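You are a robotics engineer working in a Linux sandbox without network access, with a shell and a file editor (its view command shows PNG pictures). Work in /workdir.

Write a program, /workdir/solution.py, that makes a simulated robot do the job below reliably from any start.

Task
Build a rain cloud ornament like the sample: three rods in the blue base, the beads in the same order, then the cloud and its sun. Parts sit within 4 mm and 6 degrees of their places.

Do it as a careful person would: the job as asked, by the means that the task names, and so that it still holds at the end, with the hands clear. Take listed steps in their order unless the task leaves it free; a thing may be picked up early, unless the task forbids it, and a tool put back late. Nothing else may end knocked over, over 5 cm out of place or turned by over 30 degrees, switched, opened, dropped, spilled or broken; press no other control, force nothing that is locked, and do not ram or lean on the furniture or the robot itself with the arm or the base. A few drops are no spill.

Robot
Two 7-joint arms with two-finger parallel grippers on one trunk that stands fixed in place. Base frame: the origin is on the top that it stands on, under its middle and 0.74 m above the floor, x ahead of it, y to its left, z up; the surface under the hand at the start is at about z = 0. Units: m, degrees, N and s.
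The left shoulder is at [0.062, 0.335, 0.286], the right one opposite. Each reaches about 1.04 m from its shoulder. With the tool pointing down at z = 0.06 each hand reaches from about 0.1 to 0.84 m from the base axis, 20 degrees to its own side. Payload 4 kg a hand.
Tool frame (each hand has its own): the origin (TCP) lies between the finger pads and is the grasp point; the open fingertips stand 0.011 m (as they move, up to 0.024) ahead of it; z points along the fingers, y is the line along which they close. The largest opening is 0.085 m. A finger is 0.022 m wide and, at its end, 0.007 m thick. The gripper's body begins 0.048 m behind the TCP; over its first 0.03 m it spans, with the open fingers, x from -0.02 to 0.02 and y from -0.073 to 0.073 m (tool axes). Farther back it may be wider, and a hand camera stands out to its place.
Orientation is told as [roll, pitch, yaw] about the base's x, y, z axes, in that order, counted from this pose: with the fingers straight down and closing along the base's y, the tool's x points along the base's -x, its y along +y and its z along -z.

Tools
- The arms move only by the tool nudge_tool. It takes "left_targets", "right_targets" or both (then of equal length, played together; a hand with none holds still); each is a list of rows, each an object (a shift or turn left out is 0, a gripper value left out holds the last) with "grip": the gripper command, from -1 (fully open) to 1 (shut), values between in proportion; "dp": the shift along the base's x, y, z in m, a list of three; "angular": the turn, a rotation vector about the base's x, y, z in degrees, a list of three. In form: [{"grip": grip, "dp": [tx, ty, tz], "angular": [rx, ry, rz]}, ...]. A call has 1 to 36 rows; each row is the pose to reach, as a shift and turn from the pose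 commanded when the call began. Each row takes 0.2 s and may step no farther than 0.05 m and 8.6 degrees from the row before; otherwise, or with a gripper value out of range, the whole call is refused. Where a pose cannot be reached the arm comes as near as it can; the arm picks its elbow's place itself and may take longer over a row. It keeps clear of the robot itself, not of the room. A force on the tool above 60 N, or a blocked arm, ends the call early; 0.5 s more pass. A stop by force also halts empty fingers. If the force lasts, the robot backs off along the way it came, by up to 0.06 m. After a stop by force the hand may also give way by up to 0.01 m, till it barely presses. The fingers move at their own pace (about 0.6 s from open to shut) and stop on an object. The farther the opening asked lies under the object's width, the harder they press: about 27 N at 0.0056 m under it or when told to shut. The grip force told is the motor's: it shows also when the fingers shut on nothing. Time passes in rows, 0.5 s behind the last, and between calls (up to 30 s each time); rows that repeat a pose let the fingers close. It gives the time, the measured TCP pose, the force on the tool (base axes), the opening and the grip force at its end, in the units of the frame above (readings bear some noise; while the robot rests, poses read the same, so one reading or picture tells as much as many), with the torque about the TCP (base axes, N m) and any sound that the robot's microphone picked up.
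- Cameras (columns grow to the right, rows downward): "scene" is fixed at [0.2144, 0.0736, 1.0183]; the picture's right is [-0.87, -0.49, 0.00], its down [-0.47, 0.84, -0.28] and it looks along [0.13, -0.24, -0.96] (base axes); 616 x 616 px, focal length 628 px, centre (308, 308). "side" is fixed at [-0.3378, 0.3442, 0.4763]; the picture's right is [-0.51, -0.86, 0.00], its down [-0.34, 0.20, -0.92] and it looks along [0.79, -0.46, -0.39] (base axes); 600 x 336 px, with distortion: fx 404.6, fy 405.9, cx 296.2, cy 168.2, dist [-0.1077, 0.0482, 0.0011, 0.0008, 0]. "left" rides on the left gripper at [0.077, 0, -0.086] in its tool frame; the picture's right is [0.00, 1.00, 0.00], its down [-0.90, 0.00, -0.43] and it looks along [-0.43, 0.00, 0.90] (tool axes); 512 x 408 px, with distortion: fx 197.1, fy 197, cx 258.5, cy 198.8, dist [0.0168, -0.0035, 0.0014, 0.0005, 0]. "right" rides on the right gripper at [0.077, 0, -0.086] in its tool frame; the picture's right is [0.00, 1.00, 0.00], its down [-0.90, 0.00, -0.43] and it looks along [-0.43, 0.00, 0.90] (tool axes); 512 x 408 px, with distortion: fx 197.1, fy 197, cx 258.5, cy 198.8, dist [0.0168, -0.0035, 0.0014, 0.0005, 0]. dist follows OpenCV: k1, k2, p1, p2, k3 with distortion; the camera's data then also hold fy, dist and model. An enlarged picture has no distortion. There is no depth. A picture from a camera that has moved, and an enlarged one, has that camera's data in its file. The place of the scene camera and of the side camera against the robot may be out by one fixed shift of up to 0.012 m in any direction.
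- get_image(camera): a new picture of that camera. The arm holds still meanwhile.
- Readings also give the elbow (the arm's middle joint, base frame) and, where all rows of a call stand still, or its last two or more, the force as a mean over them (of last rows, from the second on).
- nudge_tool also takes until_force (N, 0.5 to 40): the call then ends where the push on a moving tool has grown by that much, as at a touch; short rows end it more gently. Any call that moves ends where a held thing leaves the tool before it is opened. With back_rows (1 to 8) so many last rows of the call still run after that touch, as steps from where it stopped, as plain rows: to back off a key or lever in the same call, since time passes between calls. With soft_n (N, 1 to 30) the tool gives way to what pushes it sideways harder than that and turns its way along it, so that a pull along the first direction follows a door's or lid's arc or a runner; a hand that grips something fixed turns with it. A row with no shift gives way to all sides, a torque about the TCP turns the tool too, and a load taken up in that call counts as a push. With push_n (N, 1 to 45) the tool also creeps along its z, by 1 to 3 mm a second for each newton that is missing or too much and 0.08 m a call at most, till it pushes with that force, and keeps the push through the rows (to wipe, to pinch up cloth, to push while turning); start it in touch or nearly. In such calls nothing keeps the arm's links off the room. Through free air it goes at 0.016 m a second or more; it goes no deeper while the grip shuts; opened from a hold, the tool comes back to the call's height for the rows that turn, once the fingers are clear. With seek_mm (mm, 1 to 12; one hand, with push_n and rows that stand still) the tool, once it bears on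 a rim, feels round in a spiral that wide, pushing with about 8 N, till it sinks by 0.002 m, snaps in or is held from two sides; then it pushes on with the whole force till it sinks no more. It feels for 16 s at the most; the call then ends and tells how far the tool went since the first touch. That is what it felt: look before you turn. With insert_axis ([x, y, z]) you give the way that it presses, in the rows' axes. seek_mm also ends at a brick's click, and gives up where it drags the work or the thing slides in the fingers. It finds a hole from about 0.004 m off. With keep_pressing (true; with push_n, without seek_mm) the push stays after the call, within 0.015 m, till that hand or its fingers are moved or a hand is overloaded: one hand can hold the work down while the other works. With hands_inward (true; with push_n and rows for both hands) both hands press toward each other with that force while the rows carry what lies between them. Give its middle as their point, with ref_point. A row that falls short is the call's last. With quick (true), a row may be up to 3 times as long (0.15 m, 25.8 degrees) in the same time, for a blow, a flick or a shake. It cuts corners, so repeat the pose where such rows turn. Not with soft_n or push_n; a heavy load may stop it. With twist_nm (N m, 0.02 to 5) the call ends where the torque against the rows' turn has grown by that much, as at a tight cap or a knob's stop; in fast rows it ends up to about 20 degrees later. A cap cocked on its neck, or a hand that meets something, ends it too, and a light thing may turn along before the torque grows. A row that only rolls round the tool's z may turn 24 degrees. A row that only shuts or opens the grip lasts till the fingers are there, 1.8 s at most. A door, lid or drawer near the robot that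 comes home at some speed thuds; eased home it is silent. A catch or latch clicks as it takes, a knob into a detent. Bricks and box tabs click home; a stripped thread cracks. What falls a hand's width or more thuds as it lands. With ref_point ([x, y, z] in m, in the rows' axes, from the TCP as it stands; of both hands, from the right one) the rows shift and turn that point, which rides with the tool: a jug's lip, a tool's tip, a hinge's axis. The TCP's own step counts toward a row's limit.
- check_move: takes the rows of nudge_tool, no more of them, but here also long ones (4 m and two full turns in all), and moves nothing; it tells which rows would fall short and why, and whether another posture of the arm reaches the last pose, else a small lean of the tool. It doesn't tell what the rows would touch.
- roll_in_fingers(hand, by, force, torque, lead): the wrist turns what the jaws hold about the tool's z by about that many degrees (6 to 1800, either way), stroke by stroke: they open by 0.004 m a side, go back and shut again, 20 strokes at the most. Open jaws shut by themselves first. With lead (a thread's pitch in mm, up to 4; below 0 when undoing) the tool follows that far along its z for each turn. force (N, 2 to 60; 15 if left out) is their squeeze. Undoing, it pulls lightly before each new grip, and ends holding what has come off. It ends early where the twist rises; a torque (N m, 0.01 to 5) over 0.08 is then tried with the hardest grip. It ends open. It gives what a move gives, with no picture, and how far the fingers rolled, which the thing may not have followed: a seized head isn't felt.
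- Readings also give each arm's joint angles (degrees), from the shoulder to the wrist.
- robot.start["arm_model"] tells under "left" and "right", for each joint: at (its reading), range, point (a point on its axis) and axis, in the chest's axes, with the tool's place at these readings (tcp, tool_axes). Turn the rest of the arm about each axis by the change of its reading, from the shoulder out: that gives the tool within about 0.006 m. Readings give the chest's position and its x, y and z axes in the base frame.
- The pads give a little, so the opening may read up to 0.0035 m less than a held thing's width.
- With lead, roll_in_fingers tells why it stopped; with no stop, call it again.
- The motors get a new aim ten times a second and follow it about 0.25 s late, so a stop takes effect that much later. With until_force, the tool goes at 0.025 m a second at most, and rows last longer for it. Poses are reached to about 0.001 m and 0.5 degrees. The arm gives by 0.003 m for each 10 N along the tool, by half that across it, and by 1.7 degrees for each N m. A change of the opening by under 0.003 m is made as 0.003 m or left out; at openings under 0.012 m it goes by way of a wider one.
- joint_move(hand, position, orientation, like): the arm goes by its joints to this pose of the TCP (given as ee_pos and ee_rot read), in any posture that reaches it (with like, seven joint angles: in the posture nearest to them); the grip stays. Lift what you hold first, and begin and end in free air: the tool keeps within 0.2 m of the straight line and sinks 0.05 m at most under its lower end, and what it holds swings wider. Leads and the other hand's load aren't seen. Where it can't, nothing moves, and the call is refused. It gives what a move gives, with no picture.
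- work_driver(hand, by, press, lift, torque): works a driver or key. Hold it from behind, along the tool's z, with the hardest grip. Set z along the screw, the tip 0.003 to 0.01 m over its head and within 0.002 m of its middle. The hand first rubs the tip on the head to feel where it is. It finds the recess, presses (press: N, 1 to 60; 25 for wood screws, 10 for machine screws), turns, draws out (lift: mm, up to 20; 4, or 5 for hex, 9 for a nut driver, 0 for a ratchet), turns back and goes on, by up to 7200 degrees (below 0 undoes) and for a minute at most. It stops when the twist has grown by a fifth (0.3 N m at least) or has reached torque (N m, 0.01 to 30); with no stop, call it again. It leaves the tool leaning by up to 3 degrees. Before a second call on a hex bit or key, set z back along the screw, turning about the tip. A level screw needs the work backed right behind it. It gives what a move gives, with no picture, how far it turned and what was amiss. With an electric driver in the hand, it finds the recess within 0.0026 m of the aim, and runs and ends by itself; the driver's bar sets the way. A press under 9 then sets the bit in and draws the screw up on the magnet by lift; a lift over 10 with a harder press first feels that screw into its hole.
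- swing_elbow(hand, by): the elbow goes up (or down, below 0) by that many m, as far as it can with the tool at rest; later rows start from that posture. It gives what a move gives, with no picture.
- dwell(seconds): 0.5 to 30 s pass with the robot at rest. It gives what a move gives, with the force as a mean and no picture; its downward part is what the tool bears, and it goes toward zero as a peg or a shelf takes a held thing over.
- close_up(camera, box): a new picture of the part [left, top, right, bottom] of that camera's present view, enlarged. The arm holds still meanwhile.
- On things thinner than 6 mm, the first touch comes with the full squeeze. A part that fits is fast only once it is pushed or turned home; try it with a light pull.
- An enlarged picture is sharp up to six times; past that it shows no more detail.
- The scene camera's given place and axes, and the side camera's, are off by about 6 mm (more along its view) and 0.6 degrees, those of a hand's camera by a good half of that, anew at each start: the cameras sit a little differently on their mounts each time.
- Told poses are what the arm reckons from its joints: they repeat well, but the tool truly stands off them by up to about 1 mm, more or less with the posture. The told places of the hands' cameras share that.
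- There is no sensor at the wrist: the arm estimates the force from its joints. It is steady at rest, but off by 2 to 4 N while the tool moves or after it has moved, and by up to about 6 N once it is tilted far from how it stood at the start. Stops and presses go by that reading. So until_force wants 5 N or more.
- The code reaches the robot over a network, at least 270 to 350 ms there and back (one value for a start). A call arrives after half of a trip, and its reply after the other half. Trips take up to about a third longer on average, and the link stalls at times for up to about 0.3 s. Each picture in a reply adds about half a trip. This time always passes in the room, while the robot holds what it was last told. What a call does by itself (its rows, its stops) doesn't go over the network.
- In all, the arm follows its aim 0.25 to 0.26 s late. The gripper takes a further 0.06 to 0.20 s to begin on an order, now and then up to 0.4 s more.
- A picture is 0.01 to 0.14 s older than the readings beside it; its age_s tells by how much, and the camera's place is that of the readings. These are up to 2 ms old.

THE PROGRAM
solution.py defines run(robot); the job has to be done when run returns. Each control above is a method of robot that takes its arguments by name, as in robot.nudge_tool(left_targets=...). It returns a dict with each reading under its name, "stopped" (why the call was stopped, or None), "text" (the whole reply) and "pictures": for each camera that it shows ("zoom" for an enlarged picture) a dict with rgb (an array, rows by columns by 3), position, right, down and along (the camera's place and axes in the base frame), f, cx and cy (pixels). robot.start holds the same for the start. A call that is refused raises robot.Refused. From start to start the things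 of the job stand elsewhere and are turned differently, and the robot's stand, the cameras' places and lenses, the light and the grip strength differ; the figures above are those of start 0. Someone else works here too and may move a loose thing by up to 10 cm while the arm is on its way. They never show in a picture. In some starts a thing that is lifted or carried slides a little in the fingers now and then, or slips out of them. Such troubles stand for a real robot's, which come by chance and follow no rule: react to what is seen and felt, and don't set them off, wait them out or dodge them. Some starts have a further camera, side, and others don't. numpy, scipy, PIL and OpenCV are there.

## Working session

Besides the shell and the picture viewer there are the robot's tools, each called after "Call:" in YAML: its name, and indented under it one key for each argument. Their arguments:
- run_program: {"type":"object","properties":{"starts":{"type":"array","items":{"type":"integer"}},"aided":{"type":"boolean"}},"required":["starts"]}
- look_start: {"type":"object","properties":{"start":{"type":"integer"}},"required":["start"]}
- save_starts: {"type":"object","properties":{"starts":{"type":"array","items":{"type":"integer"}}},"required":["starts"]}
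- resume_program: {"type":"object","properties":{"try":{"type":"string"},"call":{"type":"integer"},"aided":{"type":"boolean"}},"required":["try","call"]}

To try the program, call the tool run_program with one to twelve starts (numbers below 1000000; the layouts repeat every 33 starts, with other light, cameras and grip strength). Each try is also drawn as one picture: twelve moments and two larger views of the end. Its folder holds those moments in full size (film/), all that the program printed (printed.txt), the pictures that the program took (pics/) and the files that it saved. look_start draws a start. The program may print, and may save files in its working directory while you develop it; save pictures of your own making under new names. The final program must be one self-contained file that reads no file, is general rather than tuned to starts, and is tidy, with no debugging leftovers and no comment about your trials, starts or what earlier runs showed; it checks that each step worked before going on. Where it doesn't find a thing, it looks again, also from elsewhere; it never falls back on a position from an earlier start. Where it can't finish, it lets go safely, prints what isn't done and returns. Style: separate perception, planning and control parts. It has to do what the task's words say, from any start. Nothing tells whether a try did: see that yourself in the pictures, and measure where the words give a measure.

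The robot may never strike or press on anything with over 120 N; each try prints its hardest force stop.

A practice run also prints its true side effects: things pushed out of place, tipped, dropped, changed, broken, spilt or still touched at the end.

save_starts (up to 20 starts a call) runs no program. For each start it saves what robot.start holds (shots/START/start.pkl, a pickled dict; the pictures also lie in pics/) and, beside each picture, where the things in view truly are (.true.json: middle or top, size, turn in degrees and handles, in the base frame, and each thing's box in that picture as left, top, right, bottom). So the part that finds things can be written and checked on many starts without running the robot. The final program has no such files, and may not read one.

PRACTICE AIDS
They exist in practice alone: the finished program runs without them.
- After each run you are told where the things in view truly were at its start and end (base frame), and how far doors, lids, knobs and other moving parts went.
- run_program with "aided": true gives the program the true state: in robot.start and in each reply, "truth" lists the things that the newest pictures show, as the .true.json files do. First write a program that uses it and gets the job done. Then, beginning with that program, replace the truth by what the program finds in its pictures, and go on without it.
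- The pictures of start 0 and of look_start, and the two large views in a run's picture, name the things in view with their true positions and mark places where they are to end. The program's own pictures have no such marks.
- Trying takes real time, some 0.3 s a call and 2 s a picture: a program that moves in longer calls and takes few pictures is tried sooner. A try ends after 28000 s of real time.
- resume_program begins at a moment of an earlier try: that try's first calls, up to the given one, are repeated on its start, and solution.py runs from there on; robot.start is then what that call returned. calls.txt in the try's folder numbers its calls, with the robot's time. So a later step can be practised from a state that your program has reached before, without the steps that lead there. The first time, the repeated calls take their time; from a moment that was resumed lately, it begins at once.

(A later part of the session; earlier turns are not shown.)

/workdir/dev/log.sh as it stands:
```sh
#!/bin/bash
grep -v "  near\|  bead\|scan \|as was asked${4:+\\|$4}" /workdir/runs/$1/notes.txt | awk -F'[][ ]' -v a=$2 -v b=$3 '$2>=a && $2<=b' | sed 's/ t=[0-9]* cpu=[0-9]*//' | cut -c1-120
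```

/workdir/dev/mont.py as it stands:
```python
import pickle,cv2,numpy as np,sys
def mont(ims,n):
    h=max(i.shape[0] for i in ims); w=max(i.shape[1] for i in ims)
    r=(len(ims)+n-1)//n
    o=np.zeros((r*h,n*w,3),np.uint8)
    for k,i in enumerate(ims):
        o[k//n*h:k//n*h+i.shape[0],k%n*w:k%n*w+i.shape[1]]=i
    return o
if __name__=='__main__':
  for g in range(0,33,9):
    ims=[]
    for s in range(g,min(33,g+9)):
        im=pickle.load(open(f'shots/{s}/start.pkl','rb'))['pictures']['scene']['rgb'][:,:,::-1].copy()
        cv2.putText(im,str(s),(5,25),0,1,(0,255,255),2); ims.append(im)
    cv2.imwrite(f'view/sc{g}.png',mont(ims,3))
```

```bash
cd /workdir && cat src/20_planning.py
```

```text
# ======================================================================================
# Planning
# ======================================================================================


class Arm:
    """Kinematics of one arm, in the posture with the elbow straight above its reach."""

    LOW = np.array([-170, -100, -175, 12, -150, 12, -163])
    HIGH = np.array([170, 120, 175, 142, 150, 112, 163])

    def __init__(self, model, chest):
        points = np.array(model["point"]) + chest
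        self.side = -np.sign(model["axis"][0][2])
        self.shoulder = np.array([*points[0, :2], points[1, 2]])
        self.links = length(np.diff([*points[1::2], np.add(model["tcp"], chest)], axis=0))

    def chain(self, joints):
        """Elbows, wrists and tool poses for rows of joint angles."""
        q = np.atleast_2d(joints) * [-self.side, 1, self.side, 1, self.side, 1, self.side]
        upper = Rotation.from_euler("ZY", q[:, :2], degrees=True).as_matrix()
        fore = upper @ Rotation.from_euler("ZY", q[:, 2:4], degrees=True).as_matrix()
        tool = fore @ Rotation.from_euler("ZYZ", q[:, 4:] + [0, 0, 180], degrees=True).as_matrix()
        elbows = self.shoulder + self.links[0] * upper[:, :, 2]
        wrists = elbows + self.links[1] * fore[:, :, 2]
        poses = np.tile(np.eye(4), (len(q), 1, 1))
        poses[:, :3, :3] = tool
        poses[:, :3, 3] = wrists + self.links[2] * tool[:, :, 2]
        return elbows, wrists, poses

    def joints(self, poses):
        """Rows of joint angles for tool poses; out of reach, the elbow comes out straight."""
        poses = np.reshape(poses, (-1, 4, 4))
        upper, fore, hand = self.links
        wrist = poses[:, :3, 3] - hand * poses[:, :3, 2] - self.shoulder
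        pan = np.arctan2(wrist[:, 1], wrist[:, 0])
        cosine = (length(wrist) ** 2 - upper ** 2 - fore ** 2) / (2 * upper * fore)
        bend = np.arccos(np.clip(cosine, -1, 1))
        stoop = (np.arctan2(length(wrist[:, :2]), wrist[:, 2])
                 - np.arctan2(fore * np.sin(bend), upper + fore * np.cos(bend)))
        forearm = Rotation.from_euler("ZY", np.c_[pan, stoop + bend]).as_matrix()
        rest = forearm.transpose(0, 2, 1) @ poses[:, :3, :3] * [-1, -1, 1]
        return np.degrees(np.c_[-self.side * pan, stoop, 0 * pan, bend,
                                self.side * np.arctan2(rest[:, 1, 2], rest[:, 0, 2]),
                                np.arccos(np.clip(rest[:, 2, 2], -1, 1)),
                                self.side * np.arctan2(rest[:, 2, 1], -rest[:, 2, 0])])

    def slack(self, joints):
        """Degrees left to the nearest joint limit, for each row."""
        return np.minimum(joints - self.LOW, self.HIGH - joints).min(axis=-1)


def fingertip_reach(opening):
    """How far the fingertips stand ahead of the TCP: they swing on a link as they close."""
    return np.sqrt(0.0575 ** 2 - (opening / 2 - 0.0057) ** 2) - 0.033


def hand_balls(opening):
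    """The hand and wrist as balls (x, y, z, radius) in the tool frame."""
    half, tip = opening / 2 / MM, fingertip_reach(opening) / MM
    side = [(x, half + 3.5, tip - 3.7 - 6 * k, 3.7) for x in (-7.5, -2.5, 2.5, 7.5) for k in range(6)]
    side += [(x, half + y, tip - 0.5, 0.6) for x in (-10.5, 10.5) for y in (0.5, 6.5)]
    side += [(0, half + 7.5, tip - 13 - 7 * k, 7.5) for k in range(5)]
    for x in (-1, 1):
        side += list(np.linspace((5 * x, half + 25, tip - 51, 10), (5 * x, 53 + 0.3 * half, -74, 10), 6))
        side += list(np.linspace((12 * x, half + 6, tip - 64, 8), (12 * x, 14, -80, 8), 5))
        side += [(6 * x, half + 11, tip - 48, 10), (3 * x, 6, -60, 12), (3 * x, 18, -62, 12)]
    side += [(0, 24, -86, 21), (60, 24, -155, 26)]
    ring = np.radians(np.arange(15, 180, 30))
    side += [(26 * np.cos(a), 26 * np.sin(a), -112, 13) for a in ring]
    middle = [(-43, 0, -97, 21), (-43, 0, -112, 21), (81, 0, -100, 21), (55, 0, -118, 12), (0, 0, -140, 40)]
    middle += [(0, 0, z, 46) for z in range(-175, -320, -28)]
    return np.vstack([side, np.multiply(side, [1, -1, 1, 1]), middle]) * MM


def finger_balls(opening):
    balls = hand_balls(opening)
    return balls[balls[:, 2] > -0.075]


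def thing_balls(kind, pose):
    """A thing as balls, in the frame in which its pose is given."""
    balls = []
    for middle, half, rounding in SOLIDS[kind]:
        core = np.array(half) - min(half)
        spans = [np.linspace(-h, h, int(h / 4) + 1 + (h > 0)) for h in core]
        points = place(pose, (np.array(list(itertools.product(*spans))) + middle) * MM)
        balls.append(np.c_[points, np.full(len(points), (rounding + min(half)) * MM)])
    return np.vstack(balls)


def thing_solids(things):
    return [(thing.pose @ shift(*np.multiply(middle, MM)), np.multiply(half, MM), rounding * MM)
            for thing in things for middle, half, rounding in SOLIDS[thing.kind]]


def capsule(start, end, radius):
    way = np.subtract(end, start)
    pose = shift(*(start + way / 2)) @ turn(z=bearing(way)) @ turn(y=angle_between(way, UP))
    return pose, np.array([0, 0, length(way) / 2]), radius


def column_solids(arm):
    return [capsule(arm.shoulder * [1, 1, 0], arm.shoulder, 0.053), (shift(*arm.shoulder), np.zeros(3), 0.078)]


def arm_solids(arm, joints, load=None):
    (elbow,), (wrist,), (tool,) = arm.chain(joints)
    return [capsule(arm.shoulder, elbow, 0.08), capsule(elbow, wrist, 0.075),
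            capsule(wrist, place(tool, (0, 0, -0.12)), 0.07),
            (tool @ shift(0.022, 0, -0.135), np.array([0.06, 0.04, 0.03]), 0.04),
            (tool @ shift(0, 0, -0.03), np.array([0.0, 0.06, 0.04]), 0.028),
            *thing_solids([Thing(load.kind, tool @ load.pose)] if load else [])]


MAST_SOLIDS = [capsule(np.array([-0.01, 0, 0.1]), np.array([-0.15, 0, 0.9]), 0.03),
               (shift(0, 0, 0.02), np.array([0.005, 0.005, 0.02]), 0.042),
               (shift(-0.025, 0, 0.09), np.array([0.09, 0.022, 0.008]), 0.01)]


NO_WALLS = [(1, 0, np.inf)]


class Room:
    """What an arm has to keep clear of: rounded boxes, and walls as (normal, distance)."""

    def __init__(self, solids, walls):
        self.frames = np.array([inverse(pose)[:3] for pose, _, _ in solids], np.float32)
        self.halves = np.array([half for _, half, _ in solids], np.float32)
        self.roundings = np.array([rounding for _, _, rounding in solids], np.float32)
        self.walls = np.array(walls, np.float32)

    def admit(self, points, radii, gap):
        """Moves the walls out where these balls are nearer to them than gap."""
        extent = (points[..., :2] @ self.walls[:, :2].T + radii[:, None]).max(axis=(0, 1))
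        self.walls[:, 2] = np.maximum(self.walls[:, 2], extent + gap)

    def all_gaps(self, points, radii):
        """For each obstacle and each set of balls (sets x balls x 3), the least distance between them."""
        flat = points.reshape(-1, 3).T.astype(np.float32)
        distances = [(self.walls[:, 2:] - self.walls[:, :2] @ flat[:2]).min(axis=0)]
        for frame, half, rounding in zip(self.frames, self.halves, self.roundings):
            beyond = np.maximum(np.abs(frame[:, :3] @ flat + frame[:, 3:]) - half[:, None], 0)
            distances.append(np.sqrt(np.einsum("ij,ij->j", beyond, beyond)) - rounding)
        return (np.reshape(distances, (-1, *points.shape[:2])) - np.float32(radii)).min(axis=2)

    def gaps(self, points, radii):
        """For each set of balls, the least distance to anything."""
        return self.all_gaps(points, radii).min(axis=0)


class Space:
    """The poses and paths that are open to one arm, with its hand and load given as balls."""

    def __init__(self, arm, balls, room, floor=0.0):
        self.arm, self.balls, self.room, self.floor = arm, balls, room, floor

    def behind_fingers(self):
        """The same space for all of the arm but its fingers."""
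        return Space(self.arm, self.balls[self.balls[:, 2] < -0.05], self.room)

    def body(self, joints):
        """The middles, for each row of joint angles, and the radii of the balls of hand and limbs."""
        elbows, wrists, poses = self.arm.chain(joints)
        points = np.concatenate([self.balls[:, :3] @ poses[:, :3, :3].transpose(0, 2, 1) + poses[:, None, :3, 3],
                                 np.linspace((self.arm.shoulder + elbows) / 2, elbows, 5, axis=1),
                                 np.linspace(elbows, wrists, 8, axis=1)], axis=1)
        return points, np.r_[self.balls[:, 3], np.full(5, 0.08), np.linspace(0.08, 0.055, 8)]

    def all_gaps(self, joints):
        """For each obstacle and each row of joint angles, its least distance to arm, hand and load."""
        points, radii = self.body(joints)
        table = (points[:, :, 2] - radii).min(axis=1) - self.floor
        from_column = points[:, :len(self.balls)] - self.arm.shoulder
        from_column[:, :, 2] = np.maximum(from_column[:, :, 2], 0)
        column = (length(from_column) - self.balls[:, 3]).min(axis=1) - 0.07
        return np.vstack([self.room.all_gaps(points, radii), table, column])

    def gaps(self, joints):
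        """For each row of joint angles, the least distance to anything."""
        return self.all_gaps(joints).min(axis=0)


class Route:
    """Finds joint waypoints that keep a gap to each obstacle; near either end it may be as tight as it is there."""

    TUCKS = [(-8, 0, 132, 0, 56), (-2, 0, 126, 0, 72), (0, 0, 130, 0, 64)]  # middle joints of an arm drawn in to pan
    CLUTTER = 0.045  # height over the table that is left to things that may have been moved unseen
    random = np.random.default_rng(0)

    def __init__(self, space, start, end, gap):
        self.space = space = Space(space.arm, space.balls, space.room, self.CLUTTER)
        self.arm, self.start, self.end, self.gap = space.arm, start, end, gap
        ends = np.array([start, end])
        space.room.admit(*space.body(ends), gap + 0.002)
        self.end_points, self.end_gaps = self.arm.chain(ends)[2][:, :3, 3], space.all_gaps(ends)

    def _free(self, start, end):
        count = int((np.abs(end - start) * [1, 1, 1, 1, 0.5, 0.5, 0.2]).max() / 1.2) + 2
        joints = np.linspace(start, end, count)
        distances = length(self.arm.chain(joints)[2][:, None, :3, 3] - self.end_points)
        needed = np.minimum((self.end_gaps[:, None] - 0.003 + 0.15 * distances).min(axis=2), self.gap)
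        return (self.space.all_gaps(joints) >= needed).all()

    def _lifted(self, joints, height):
        """These joints with the tool raised to a height, and drawn in as far as that needs."""
        pose = self.arm.chain(joints)[2][0]
        pose[2, 3] = max(pose[2, 3], height)
        inward = unit((self.arm.shoulder - pose[:3, 3]) * [1, 1, 0])
        options = self.arm.joints([shift(*(inward * way)) @ pose for way in (0, 0.05, -0.05, 0.1, -0.1, 0.2)])
        usable = self.arm.slack(options) >= min(0, self.arm.slack(joints))
        usable &= np.abs(options - joints).max(axis=1) < 120
        return options[usable][0] if usable.any() else joints

    def find(self):
        """The waypoints, or None."""
        start, end = self.start, self.end
        tucked = [[np.r_[joints[0], tuck, joints[6]] for joints in (start, end)] for tuck in self.TUCKS]
        for between, height in itertools.product([[], *tucked], (0.0, 0.12, 0.2, 0.26, 0.32, 0.38, 0.44)):
            way = [start, self._lifted(start, height), *between, self._lifted(end, height), end]
            if all(self._free(a, b) for a, b in zip(way, way[1:])):
                return self._shortened(way)
        way = self._explore(start, end)
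        return way and self._shortened(way)

    def _explore(self, start, end):
        """Grows a tree of free moves from either end until the two can be joined."""
        random, trees = self.random, [[[start]], [[end]]]
        for attempt in range(1200):
            tree, other = trees[attempt % 2], trees[1 - attempt % 2]
            branch = tree[random.integers(len(tree))]
            node = np.clip(branch[-1] + random.normal(0, [20, 12, 0, 12, 20, 20, 50]) * random.random(),
                           self.arm.LOW, self.arm.HIGH)
            node = self._lifted(node, random.uniform(0.0, 0.45))
            if not self._free(branch[-1], node):
                continue
            tree.append(branch + [node])
            partner = min(other, key=lambda way: length((way[-1] - node)[:6]))
            if self._free(node, partner[-1]):
                way = tree[-1] + partner[::-1]
                return way[::-1] if attempt % 2 else way
        return None

    def _shortened(self, way):
        kept, at = [way[0]], 0
        while at < len(way) - 1:
            at = next(k for k in range(len(way) - 1, at, -1)
                      if k == at + 1 or self._free(way[at], way[k]))
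            kept.append(way[at])
        return kept


@dataclass
class Hold:
    """A way to hold a thing: its pose in the tool frame, and its width between the pads."""
    pose: np.ndarray
    width: float
    cost: float
    grazing: bool  # the thing is so thin that the fingers have to feel for what it lies on


def pinch(frame, tilt, width, cost, inset, aside=0.0, grazing=False):
    """The hold from above a frame of the thing, across its y, with the camera tilted up by tilt."""
    tool = frame @ TOOL_DOWN @ turn(y=tilt) @ shift(-aside, 0, inset - fingertip_reach(width))
    return Hold(inverse(tool), width, cost, grazing)


def low_pinch(frame, tilt, width, cost, slant, depth, aside):
    """A pinch whose lowest corner reaches depth below the frame while the tool slants so much."""
    aside *= -np.clip(slant / 25, -1, 1)
    inset = (depth - (11 * MM - abs(aside)) * abs(np.sin(np.radians(slant)))) / np.cos(np.radians(slant))
    return pinch(frame, tilt, width, cost, inset, aside, depth < 3 * MM)


def bead_holds(bead):
    belly, lean = shift(z=BEAD_BELLY), bead.lean
    if lean < 30:
        return [low_pinch(belly, tilt, 25 * MM, cost, tilt, 7.3 * MM, 2.5 * MM)
                for tilt, cost in ((12, 0), (0, 0), (-12, 0.7), (24, 1), (-24, 2), (34, 3))]
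    return [low_pinch(belly, side * tilt, 25 * MM, abs(tilt - lean) / 30 + cost, side * (tilt - lean), depth, 3.5 * MM)
            for depth, cost in ((9.3 * MM, 0), (7 * MM, 3))
            for tilt in (106, 90, 78, 66, 56, 124, 143, 160, 180) if abs(tilt - lean) < 58
            for side in (1, -1)] + ball_holds(bead)


def ball_holds(bead):
    """Holds on a lying bead from any side, as on a ball; they serve to get it out of a corner."""
    found = []
    for yaw in range(0, 360, 15):
        frame = inverse(bead.pose) @ shift(*bead.middle) @ turn(z=yaw)
        across = place(inverse(frame), SHAPES["bead"].edges[:, 0])[:, 1]
        frame = frame @ shift(y=(across.min() + across.max()) / 2)
        found += [low_pinch(frame, tilt, np.ptp(across), 4 + (np.ptp(across) / MM - 25) / 5 + abs(tilt) / 15,
                            tilt, 8.8 * MM, abs(tilt) / 10 * MM) for tilt in (0, 15, -15, 30, -30, 45)]
    return found


def cloud_holds(cloud):
    """A standing cloud is taken across its thickness, a lying one across its height."""
    if cloud.lean < 45:
        return [pinch(shift(x * MM, 0, z * MM) @ turn(z=yaw), tilt, 15 * MM, abs(x) / 25 + abs(tilt - 12) / 20, 14 * MM)
                for x, z in ((-3, 36), (-30, 40), (25, 28), (52, 26), (-55, 26))
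                for tilt in (12, 0, 24, -12, 40, -30) for yaw in (180, 0)]
    return [low_pinch(shift(x * MM, 0, height / 2) @ turn(x=face) @ turn(z=yaw), tilt, height,
                      abs(x) / 40 + abs(tilt) / 15, tilt, 5.6 * MM, 0)
            for x, height in ((-21, 58.5 * MM), (59, 36.5 * MM))
            for face in (90, -90) for yaw in (0, 180) for tilt in (0, 20, -20, 40, -40)]


def rod_holds(rod):
    """A lying rod is best taken with the camera on the side of its long end."""
    if rod.lean < 30:
        return [pinch(shift(z=112 * MM), tilt, 6 * MM, abs(tilt) / 12, 16 * MM)
                for tilt in (0, 10, -10, 20, -20, 35, -35)]
    return [low_pinch(shift(z=z * MM), side * (90 - slant), 6 * MM,
                      (112 - z) / 20 + abs(slant - 30) / 20 + 2 * (side + 1), -side * slant, 2.2 * MM, 7 * MM)
            for side in (-1, 1) for z in (112, 92, 72) for slant in (30, 45, 15, 0)]


def sun_holds(sun):
    """A lying sun is taken by its rays, or, to get it out of a corner, by its stem."""
    disc = shift(z=39 * MM)
    tilts = (0, 10, 20, 35) if sun.lean < 30 else (45, 60, 75, 90)
    faces = [pinch(disc, side * tilt, 6 * MM, tilt / 12, 9 * MM) for tilt in tilts for side in (1, -1)]
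    spans = [(disc @ turn(y=skew), 38 * MM, abs(skew) / 30, (0, 15, 30, -20)) for skew in (15, -15, 45, -45)]
    spans += [(shift(z=9 * MM), 14 * MM, 3, (0, -15, -30))]
    edges = [low_pinch(frame @ turn(z=90), side * (90 - slant), width, cost + abs(slant) / 20 + (1 - side) / 2,
                       -side * slant, 2.2 * MM, 7 * MM)
             for frame, width, cost, slants in spans for slant in slants for side in (1, -1)]
    return faces if sun.lean < 30 else edges + faces


def holds(thing):
    """The ways in which a thing, as it stands or lies, may be taken; the surest first."""
    ways = {"bead": bead_holds, "cloud": cloud_holds, "rod": rod_holds, "sun": sun_holds}[thing.kind](thing)
    return sorted(ways, key=lambda hold: hold.cost)


def likenesses(kind, step=15):
    """The turns that leave a thing looking the same; for a round thing, so many degrees apart."""
    return np.array([turn(z=yaw) for yaw in range(0, 360, {"sun": 180, "cloud": 360}.get(kind, step))])


def effort(joints, other):
    """A small cost for the way between postures."""
    return np.abs(joints - other).max(axis=-1) / 150


def descent_costs(space, tools, rise, posture):
    """For each tool pose, how awkward it is to come straight down to it; infinite if impossible."""
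    heights = np.r_[0, np.linspace(6 * MM, max(rise, 6 * MM), int(rise / 0.02) + 2)]
    poses = np.array([shift(z=height) for height in heights]) @ tools[:, None]
    joints = space.arm.joints(poses).reshape(len(tools), len(heights), 7)
    slack = space.arm.slack(joints).min(axis=1)
    costs = np.full(len(tools), np.inf)
    usable = np.flatnonzero((slack > 0) & (np.ptp(joints, axis=1).max(axis=1) < 60))
    if len(usable):
        usable = usable[space.gaps(joints[usable, 0]) > 0.2 * MM]
    if len(usable):
        gaps = space.gaps(joints[usable, 1:].reshape(-1, 7)).reshape(len(usable), -1).min(axis=1)
        roomy = space.behind_fingers().gaps(joints[usable][:, [0, -1]].reshape(-1, 7)).reshape(-1, 2).min(axis=1)
        awkward = (6 * np.exp(-gaps / (2.5 * MM)) + 4 * np.exp(-roomy / (12 * MM)) + 3 * np.exp(-slack[usable] / 6)
                   + np.abs(joints[usable, 0, 6]) / 400 + effort(joints[usable, -1], posture))
        costs[usable] = np.where((gaps > 0.8 * MM) & (roomy > 3 * MM), awkward, np.inf)
    return costs


@dataclass
class Goal:
    """Poses at which a thing may be let go, all at one cost, and the height of the way in from above."""
    poses: np.ndarray
    cost: float
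    rise: float


@dataclass
class Transfer:
    cost: float
    thing: Thing
    hold: Hold
    opening: float
    pick: np.ndarray


WIDE_OPEN = 85 * MM
RELEASE_GAP = 8 * MM
PICK_RISE = 0.065


def plan_put(arm, room, grasp, width, goals, posture):
    """The cost of the best way to bring a held thing to one of its goals, and its pose there."""
    space = Space(arm, hand_balls(width + RELEASE_GAP), room)
    best = np.inf, None
    for goal in goals:
        if goal.cost < best[0] - 0.7:
            costs = goal.cost + descent_costs(space, goal.poses @ inverse(grasp), goal.rise, posture)
            best = min(best, (costs.min(), goal.poses[costs.argmin()]), key=lambda option: option[0])
    return best


def repetition(tools, misses):
    """A cost for tool poses that are at the place of picks that failed; it is higher for being turned alike."""
    costs = np.zeros(len(tools))
    for miss in misses:
        alike = (np.abs((tools[:, :3, :3] * miss[:3, :3]).sum(axis=1)) > 0.98).all(axis=1)
        costs += (length(tools[:, :3, 3] - miss[:3, 3]) < 0.025) * (3 + 3 * alike)
    return costs


def plan_transfer(arm, room, thing, goals, posture, step=15, worst_hold=np.inf, misses=()):
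    """The best way for an arm to take a thing so that it can bring it to a goal, or None."""
    best, turns = None, likenesses(thing.kind, step)
    if thing.kind == "rod":
        turns = np.r_[turns, shift(z=ROD_LENGTH) @ turn(x=180) @ turns]
    for hold in holds(thing):
        if hold.cost > worst_hold or best and hold.cost > best.cost - 1:
            break
        tools = thing.pose @ turns @ inverse(hold.pose)
        cant, picks = np.abs(tools[:, 2, 1]), []
        for spare, penalty in ((16 * MM, 0), (9 * MM, 0.7), (4 * MM, 2.5)):
            opening = min(hold.width + spare, WIDE_OPEN)
            costs = penalty + descent_costs(Space(arm, hand_balls(opening), room), tools, PICK_RISE, posture)
            costs += np.where(cant < 0.6, 6 * cant, np.inf) + repetition(tools, misses)
            picks.append((costs.min(), opening, tools[costs.argmin()]))
        pick_cost, opening, pick = min(picks, key=lambda option: option[0])
        if np.isfinite(pick_cost):
            cost = hold.cost + pick_cost + plan_put(arm, room, hold.pose, hold.width, goals, arm.joints(pick)[0])[0]
            if cost < (best.cost if best else np.inf):
                best = Transfer(cost, thing, hold, opening, pick)
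    return best


@dataclass(eq=False)
class Seat:
    """A part's place in the ornament: its pose in the base's frame, and how far it slides in."""
    kind: str
    colour: str
    pose: np.ndarray
    entry: float

    HOVER = 14 * MM

    def goals(self, base):
        """A bead may be let go on its rod above its place where the hand can't follow it down."""
        lifts = np.array([0, 4, 12, 20, 30, 40, 48] if self.kind == "bead" else [0]) * MM
        poses = base @ self.pose @ likenesses(self.kind)
        return [Goal(raised(poses, lift), lift / 0.03, self.entry + self.HOVER - lift)
                for lift in lifts if lift == 0 or lift < self.entry - 0.03]

    def mouth(self):
        """Points, in the base's frame, all around what the part goes into or onto."""
        rods = HOLES if self.kind == "cloud" else HOLES[np.abs(HOLES[:, 0] - self.pose[0, 3]) < MM]
        tips = [(x, 0, ROD_TOP - below * MM) for x in rods[:, 0] for below in (-2, 15)]
        middles = tips if self.kind in ("bead", "cloud") else [place(self.pose, (0, 0, self.entry))]
        ring = np.c_[circle(0, 0, (10 if self.kind == "sun" else 6) * MM, 6), np.zeros(6)]
        return np.vstack([middle + ring for middle in middles])

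    def __str__(self):
        return f"{self.colour} {self.kind}".strip()


def plan_seats(order):
    """All seats in the order of work, given the beads' colours rod by rod from the bottom up."""
    rods = (1, 0, 2)
    seats = [Seat("rod", "", shift(*HOLES[rod]) @ shift(z=-HOLE_DEPTH), HOLE_DEPTH) for rod in rods]
    seats += [Seat("bead", order[rod][level], bead_seat(rod, level), ROD_TOP - bead_seat(rod, level)[2, 3])
              for rod in rods for level in range(3)]
    return seats + [Seat("cloud", "", CLOUD_SEAT, POCKET_DEPTH), Seat("sun", "", CLOUD_SEAT @ SUN_IN_CLOUD, SLOT_DEPTH)]


def free_spots(room, arms, count):
    """Poses on the table with the most room around them, well within reach of both arms."""
    cells = PLAN[::4, ::4]
    gaps = room.gaps(cells.reshape(-1, 1, 3) + 0.01 * UP, 0.0).reshape(cells.shape[:2])
    reaches = np.array([length((cells - arm.shoulder)[..., :2]) for arm in arms])
    scores = np.minimum(gaps, 0.09) - 0.15 * np.abs(reaches - 0.45).max(axis=0)
    ahead = cells[..., 0] > arms[0].shoulder[0] + 0.08
    return [shift(*cells[cell]) for cell in peaks(np.where(ahead & (gaps > 0.04), scores, -1), -0.5, 4)[:count]]


def free_rests(kind, room, arms):
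    """Poses in which a part could rest on free spots of the table, facing every way."""
    poses = [spot @ turn(z=yaw) @ rest for spot in free_spots(room, arms, 3) for rest in RESTS[kind]
             for yaw in range(0, 1 if rest is RESTS["bead"][0] else 360, 40)]
    balls = np.array([thing_balls(kind, pose) for pose in poses])
    return [pose for pose, own in zip(poses, balls) if room.gaps(own[None, :, :3], own[:, 3])[0] > 0.015]


def resting_goals(kind, pose, cost):
    return [Goal(raised(pose, lift * MM) @ likenesses(kind), cost + lift, PICK_RISE) for lift in (0.5, 2)]


def lifted(thing):
    """Goals that ask no more than that a thing is lifted."""
    return [Goal(raised(thing.pose, PICK_RISE)[None], 0, 0)]


def plan_look(space, posture, point, distance, azimuths, slant):
    """The cost and the joint angles of the best place from which the hand's camera sees a point.

    The camera stands off the vertical by about slant, toward about one of the azimuths.
    """
    options = list(itertools.product(azimuths, (0, -20, 20, -40, 40), (0, -12, 12), (1, 1.3, 1.7), range(0, 360, 45)))
    poses = np.array([shift(*point) @ turn(z=azimuth + swerve) @ turn(y=slant + nod) @ TOOL_DOWN @ turn(z=roll)
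                      @ shift(-MOUNT[0, 3], 0, -MOUNT[2, 3] - distance * farther)
                      for azimuth, swerve, nod, farther, roll in options])
    joints = space.arm.joints(poses)
    costs = (np.abs(np.array(options)[:, 1:4]) @ [1 / 20, 1 / 12, 3]
             + effort(joints, posture) + np.exp(-space.arm.slack(joints) / 6))
    costs[space.arm.slack(joints) <= 0] = np.inf
    for index in np.argsort(costs)[:np.isfinite(costs).sum()]:
        eye = place(poses[index], MOUNT[:3, 3])
        sight = np.linspace(point + unit(eye - point) * 0.06, eye, 24)[None]
        if space.room.gaps(sight, 0.0)[0] > 0.012 and space.gaps(joints[index])[0] > 0.03:
            own = Room(column_solids(space.arm) + arm_solids(space.arm, joints[index])[:1], NO_WALLS)
            if own.gaps(sight, 0.0)[0] > 0.012:
                return costs[index], joints[index]
    return np.inf, None


def high_posture(arm, inward, stoop=-5, bend=80, nod=0, roll=0):
    """Joint angles with the hand hanging high over the table, panned toward the other arm by inward."""
    pan = arm.side * np.sign(arm.shoulder[1]) * inward
    return np.array([pan, stoop, 0, bend, 0, 180 - stoop - bend - nod, roll], float)
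```

```bash
cd /workdir && dev/log.sh 033_start226 355 430; echo ------; dev/log.sh 033_start229 325 470; ls runs/033_start226 runs/033_start226/film
```

```text
[356] measure base 0.9 53 [-0.4 -0.8  0.4] z 0.4 lean 0
[357] mouth rod 0.82 38 [-0.5  0.3 -0.  -0.2  0.3 -0.   1.2 -1.3 -0. ]
[357] mouth rod 0.81 36 [-0.5  0.3 -0.  -0.2  0.3 -0.   1.2 -1.3 -0. ]
[357] mouth rod 0.86 38 [-0.5  0.3 -0.  -0.2  0.3 -0.   1.2 -1.3 -0. ]
[360] insert cloud lift 0 depth 16.6 short -0.6 False
[363] seated? cloud 0.89 157 [ 0.4 -0.4 -0.5] [-0.4  0.3 -0. ]
[363] PLAN sun right 3.8 slant 10 open 0.022 [ 230.  -515.2   49.9]
[368] measure sun 0.8 108 [-0.2 -0.2 -0.1] z 10.8 lean 0
[371] grip 0.006 [ 0.5 -0.  -0.4]
[375] stopped joint_move stopped (right hand): the held thing left the tool; the commanded pose is now the measured one
[375] SETBACK the right arm did not get through
[378] measure base 0.93 132 [-1.2  0.2 -0.3] z 0.2 lean 0
[378] seated? sun 0.18 215 [ 0.5 -0.2 -1.1] [ 0.1  0.3 -1.2]
[379] seated? sun 0.14 214 [ 0.6 -0.5 -1.5] [-0.8 -1.  -1.1]
[382] measure base 0.7 113 [1.4 0.4 0.2] z 0.3 lean 0
[382] seated? sun 0.08 214 [-0.4  0.4  0. ] [-0.2  0.5  0.2]
[383] seated? sun 0.06 214 [-0.5  1.5 -0.2] [-0.2  1.   0.1]
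[387]   in holder sun 0.22 132
[391]   in holder sun 0.12 129
[395]   in holder sun 0.06 219
[403]   fallen sun 0.71 0.71 405 [ 263.4 -290.     5.5] 90.3
[403] SETBACK the sun is out of the hands' reach
[414]   fallen sun 0.73 0.66 405 [ 263.7 -289.9    5.9] 90.3
[414] SETBACK the sun is out of the hands' reach
[424]   fallen sun 0.72 0.68 405 [ 263.8 -289.7    5.6] 90.5
[424] SETBACK the sun is out of the hands' reach
------
[328] insert blue bead lift 0 depth 54.0 short -0.0 True
[331] seated? blue bead 0.8 66 [-0.3  0.4 -1.3] [ 0.3 -0.6 -0.5]
[331] PLAN cloud left 3.5 slant 12 open 0.031 [ 282.9 -353.    16.6]
[336] measure cloud 0.89 167 [0.1 0.4 0.5] z -0.9 lean 0
[339] grip 0.0145 [-0.  -0.4 -0.1]
[340] SETBACK the cloud did not come along
[341] stopped nudge_tool stopped in row 1 (left hand): the held thing left the tool; the commanded pose is now the measu
[352]   fallen cloud 0.96 0.73 250 [ 263.3 -350.8    9.2] 93.9
[352] PLAN cloud right 7.3 slant 40 open 0.0525 [ 263.3 -350.8    7.5]
[359] measure cloud 0.87 167 [-0.  -0.6 -0. ] z 7.5 lean 90
[362] grip 0.0344 [-0.1  0.3  1.6]
[368] held cloud 0.25 116 [0.4 0.2 7. ] [-0.1  4.1  0. ] w 0.034
[370] measure base 0.78 94 [-1.   0.4  0.1] z 1.1 lean 0
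[371] mouth rod 0.69 32 [ 0.5 -1.6 -0.   0.8 -1.2 -0.   1.5 -1.6 -0. ]
[371] mouth rod 0.59 28 [ 0.5 -1.6 -0.   0.8 -1.2 -0.   1.5 -1.6 -0. ]
[371] mouth rod 0.58 33 [ 0.5 -1.6 -0.   0.8 -1.2 -0.   1.5 -1.6 -0. ]
[373] stopped nudge_tool stopped in row 8 (right hand): the held thing left the tool; the commanded pose is now the meas
[373] insert cloud lift 0 depth 4.9 short 11.1 False
[377] seated? cloud 0.1 195 [4.1 2.9 0. ] [ 0.2 -1.5 -0.2]
[377] SETBACK the cloud is not seen in its place
[380] measure base 0.93 109 [-1.3  0.3 -0.7] z 0.4 lean 0
[380] seated? cloud 0.16 218 [-0.5 -0.7 -1.8] [-0.1  0.5  0.1]
[381] seated? cloud 0.13 221 [ 0.1 -1.2 -1.7] [ 0.1 -0.1  0.1]
[383] measure base 0.8 133 [ 1.6 -0.   0.1] z 0.5 lean 0
[383] seated? cloud 0.02 228 [ 1.1  1.9 -1.8] [ 0.9 -0.1  0.4]
[384] seated? cloud 0.02 228 [ 1.2  2.  -1.9] [ 0.9 -0.1  0.4]
[395]   fallen cloud 0.42 0.48 260 [ 539.7 -283.9   40.4] 93.7
[407]   large cloud 0.44 0.46 1.0
[419]   fallen cloud 0.63 0.53 229 [309.9 -49.1   3.7] 93.8
[430]   fallen cloud 0.55 0.33 408 [302.6 -50.3  -8.9] 74.1
[440]   fallen cloud 0.57 0.74 98 [ 451.9 -347.1  -18.4] 3.8
[440] SETBACK the cloud is out of the hands' reach
[449]   large cloud 0.68 0.43 1.0
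[450]   large cloud 0.68 0.55 1.0
[456]   fallen cloud 0.48 0.13 348 [ 309.8 -696.3   25.5] 7.1
runs/033_start226:
calls.pkl
calls.txt
film
film.png
notes.txt
pics
printed.txt
solution.py

runs/033_start226/film:
00_0s.png
01_39s.png
02_82s.png
03_120s.png
04_173s.png
05_247s.png
06_341s.png
07_472s.png
08_649s.png
09_806s.png
10_950s.png
11_1095s.png
```

```bash
cd /workdir && cat dev/data.py | head -80; ls runs/033_start229/pics | sed -n '1,400p' | awk -F_ '$1>=355 && $1<=445' | tr '\n' ' '
```

```text
import pickle,glob,os,cv2,sys,numpy as np,importlib.util
sys.path.insert(0,'/workdir/dev')
from mont import mont
np.set_printoptions(precision=2,suppress=True,linewidth=200)
KN={'ornament base':'base','raindrop bead':'bead','brass rod':'rod','plywood cloud':'cloud','plywood sun':'sun','sample ornament':'sample','rod holder':'holder','bead board':'board'}
def pics(run,tags=None):
    d=f'/workdir/runs/{run}'; c=pickle.load(open(d+'/calls.pkl','rb'))
    fs=sorted((f for f in glob.glob(d+'/pics/*.png') if not os.path.basename(f).startswith('000')),key=lambda f:int(os.path.basename(f).split('_')[0]))
    out=[]; k=0
    for i,x in enumerate(c[1:],1):
        for name,p in x['reply'].get('pictures',{}).items():
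            n={}
            for m in x['notes']: n.update(m)
            if k<len(fs) and (tags is None or n.get('tag') in tags or i in tags):
                p=dict(p,rgb=cv2.imread(fs[k])[:,:,::-1].copy()); out.append(dict(n,i=i,pic=p,truth=x['reply'].get('truth'),file=fs[k]))
            k+=1
    return out
def sheet(items,n,k=1,name='a'):
    ims=[]
    for e in items:
        im,lab=e if isinstance(e,tuple) else (e['pic']['rgb'],f"{e['i']} {e.get('tag','')}")
        im=cv2.resize(np.ascontiguousarray(im[:,:,::-1]),None,fx=k,fy=k,interpolation=cv2.INTER_AREA); cv2.putText(im,lab,(4,14),0,0.45,(0,0,255),1); ims.append(im)
    cv2.imwrite(f'/workdir/view/{name}.png',mont(ims,n))
def src(*names):
    import types
    m=types.ModuleType('S'); sys.modules['S']=m
    for n in names or sorted(glob.glob('/workdir/src/*.py')):
        exec(compile(open(n).read(),n,'exec'),m.__dict__)
    return m
def overlay(S,view,items,k=1,raw=None):
    im=cv2.resize(np.clip(view.rgb if raw is None else raw,0,255).astype(np.uint8),None,fx=k,fy=k,interpolation=cv2.INTER_CUBIC)
    for shape,pose in items:
        p,d=S.visible_edges(shape,pose,view)
        if not len(p): continue
        px,n,db=S.drawn(view,pose,p,d); m,c=S.nearest_edges(view,px,n,db,2.5)
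        for q,mm,cc in zip(px,m,c):
            cv2.circle(im,tuple(int(v) for v in ((q+.5)*k-.5)*8),8,(0,255,0) if cc>.5 and abs(mm)<1.5 else (255,0,0),-1,cv2.LINE_AA,3)
    return im
def tpose(S,t):
    c=t['centre']; return S.shift(c[0],c[1],t['foot_top_z'][0])@S.turn(z=t['yaw'])
def tru(e,kind): return [t for t in e['truth'] if KN[t['name']]==kind]
def refcam(S,s,h):
    x=pickle.load(open('/workdir/dev/mv.pkl','rb'))[s,h]; return S.Camera(S.MOUNT@S.shift(*x[:3]/1000)@S.turn(*x[3:6]),np.zeros(3))
def rect(S,view,pose,u,v,ur,vr,res,step=10,outline=None):
    U,V=np.meshgrid(np.arange(ur[0],ur[1],res),np.arange(vr[1],vr[0],-res))
    im=S.sample_at(view.rgb,view.project(S.place(pose,(U[...,None]*np.array(u)+V[...,None]*np.array(v))/1000))).astype(np.uint8); g=im.copy()
    for a in range(int(np.ceil(ur[0]/step))*step,ur[1],step):
        x=int(round((a-ur[0])/res)); cv2.line(g,(x,0),(x,9999),(0,255,0),1)
        for i in(im,g): cv2.putText(i,str(a),(x+1,10),0,0.33,(255,0,0),1)
    for a in range(int(np.ceil(vr[0]/step))*step,vr[1],step):
        y=int(round((vr[1]-a)/res)); cv2.line(g,(0,y),(9999,y),(0,255,0),1)
        for i in(im,g): cv2.putText(i,str(a),(1,y-1),0,0.33,(255,0,0),1)
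    im=cv2.addWeighted(im,0.78,g,0.22,0)
    if outline is not None:
        for p in outline: cv2.circle(im,(int((p[0]-ur[0])/res*8),int((vr[1]-p[1])/res*8)),8,(255,0,0),-1,cv2.LINE_AA,3)
    return im
def old(run,n):
    import json
    f=glob.glob(f'/workdir/runs/{run}/pics/{n:03d}_*.json')[0]; p=json.load(open(f)); p['rgb']=cv2.imread(f[:-4]+'png')[:,:,::-1].copy(); return p
def calls(run): return pickle.load(open(f'/workdir/runs/{run}/calls.pkl','rb'))
def views(S,run,idx=None):
    c=calls(run); out=[]
    for e in pics(run,idx):
        if 'mount' in e:
            e['view']=S.View(e['pic'],S.Camera(e['mount'],e['cast']),e['opening'],e['tcp']); e['fits']=[n['fit'] for n in c[e['i']]['notes'] if 'fit' in n]; out.append(e)
    return out
def show(S,run,idx,n=3,k=0.8,name='a',plain=False):
    sheet([(overlay(S,e['view'],[] if plain else [(S.SHAPES[a],b) for a,b in e['fits']],1,e['pic']['rgb']),str(e['i'])) for e in views(S,run,idx)],n,k,name)
def shows(S,pairs,n=3,k=0.8,name='a'):
    sheet([(overlay(S,e['view'],[(S.SHAPES[a],b) for a,b in e['fits']],1,e['pic']['rgb']),f"{run} {e['i']}") for run,idx in pairs for e in views(S,run,idx)],n,k,name)
355_zoom.json 355_zoom.png 363_zoom.json 363_zoom.png 365_zoom.json 365_zoom.png 367_zoom.json 367_zoom.png 368_zoom.json 368_zoom.png 375_zoom.json 375_zoom.png 381_zoom.json 381_zoom.png 388_zoom.json 388_zoom.png 389_zoom.json 389_zoom.png 390_zoom.json 390_zoom.png 391_zoom.json 391_zoom.png 392_zoom.json 392_zoom.png 395_zoom.json 395_zoom.png 397_zoom.json 397_zoom.png 405_zoom.json 405_zoom.png 415_zoom.json 415_zoom.png 417_zoom.json 417_zoom.png 418_zoom.json 418_zoom.png 424_zoom.json 424_zoom.png 427_zoom.json 427_zoom.png 428_zoom.json 428_zoom.png 430_zoom.json 430_zoom.png 432_zoom.json 432_zoom.png 436_zoom.json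 436_zoom.png 437_zoom.json 437_zoom.png 438_zoom.json 438_zoom.png 441_zoom.json 441_zoom.png 443_zoom.json 443_zoom.png 445_zoom.json 445_zoom.png 
```

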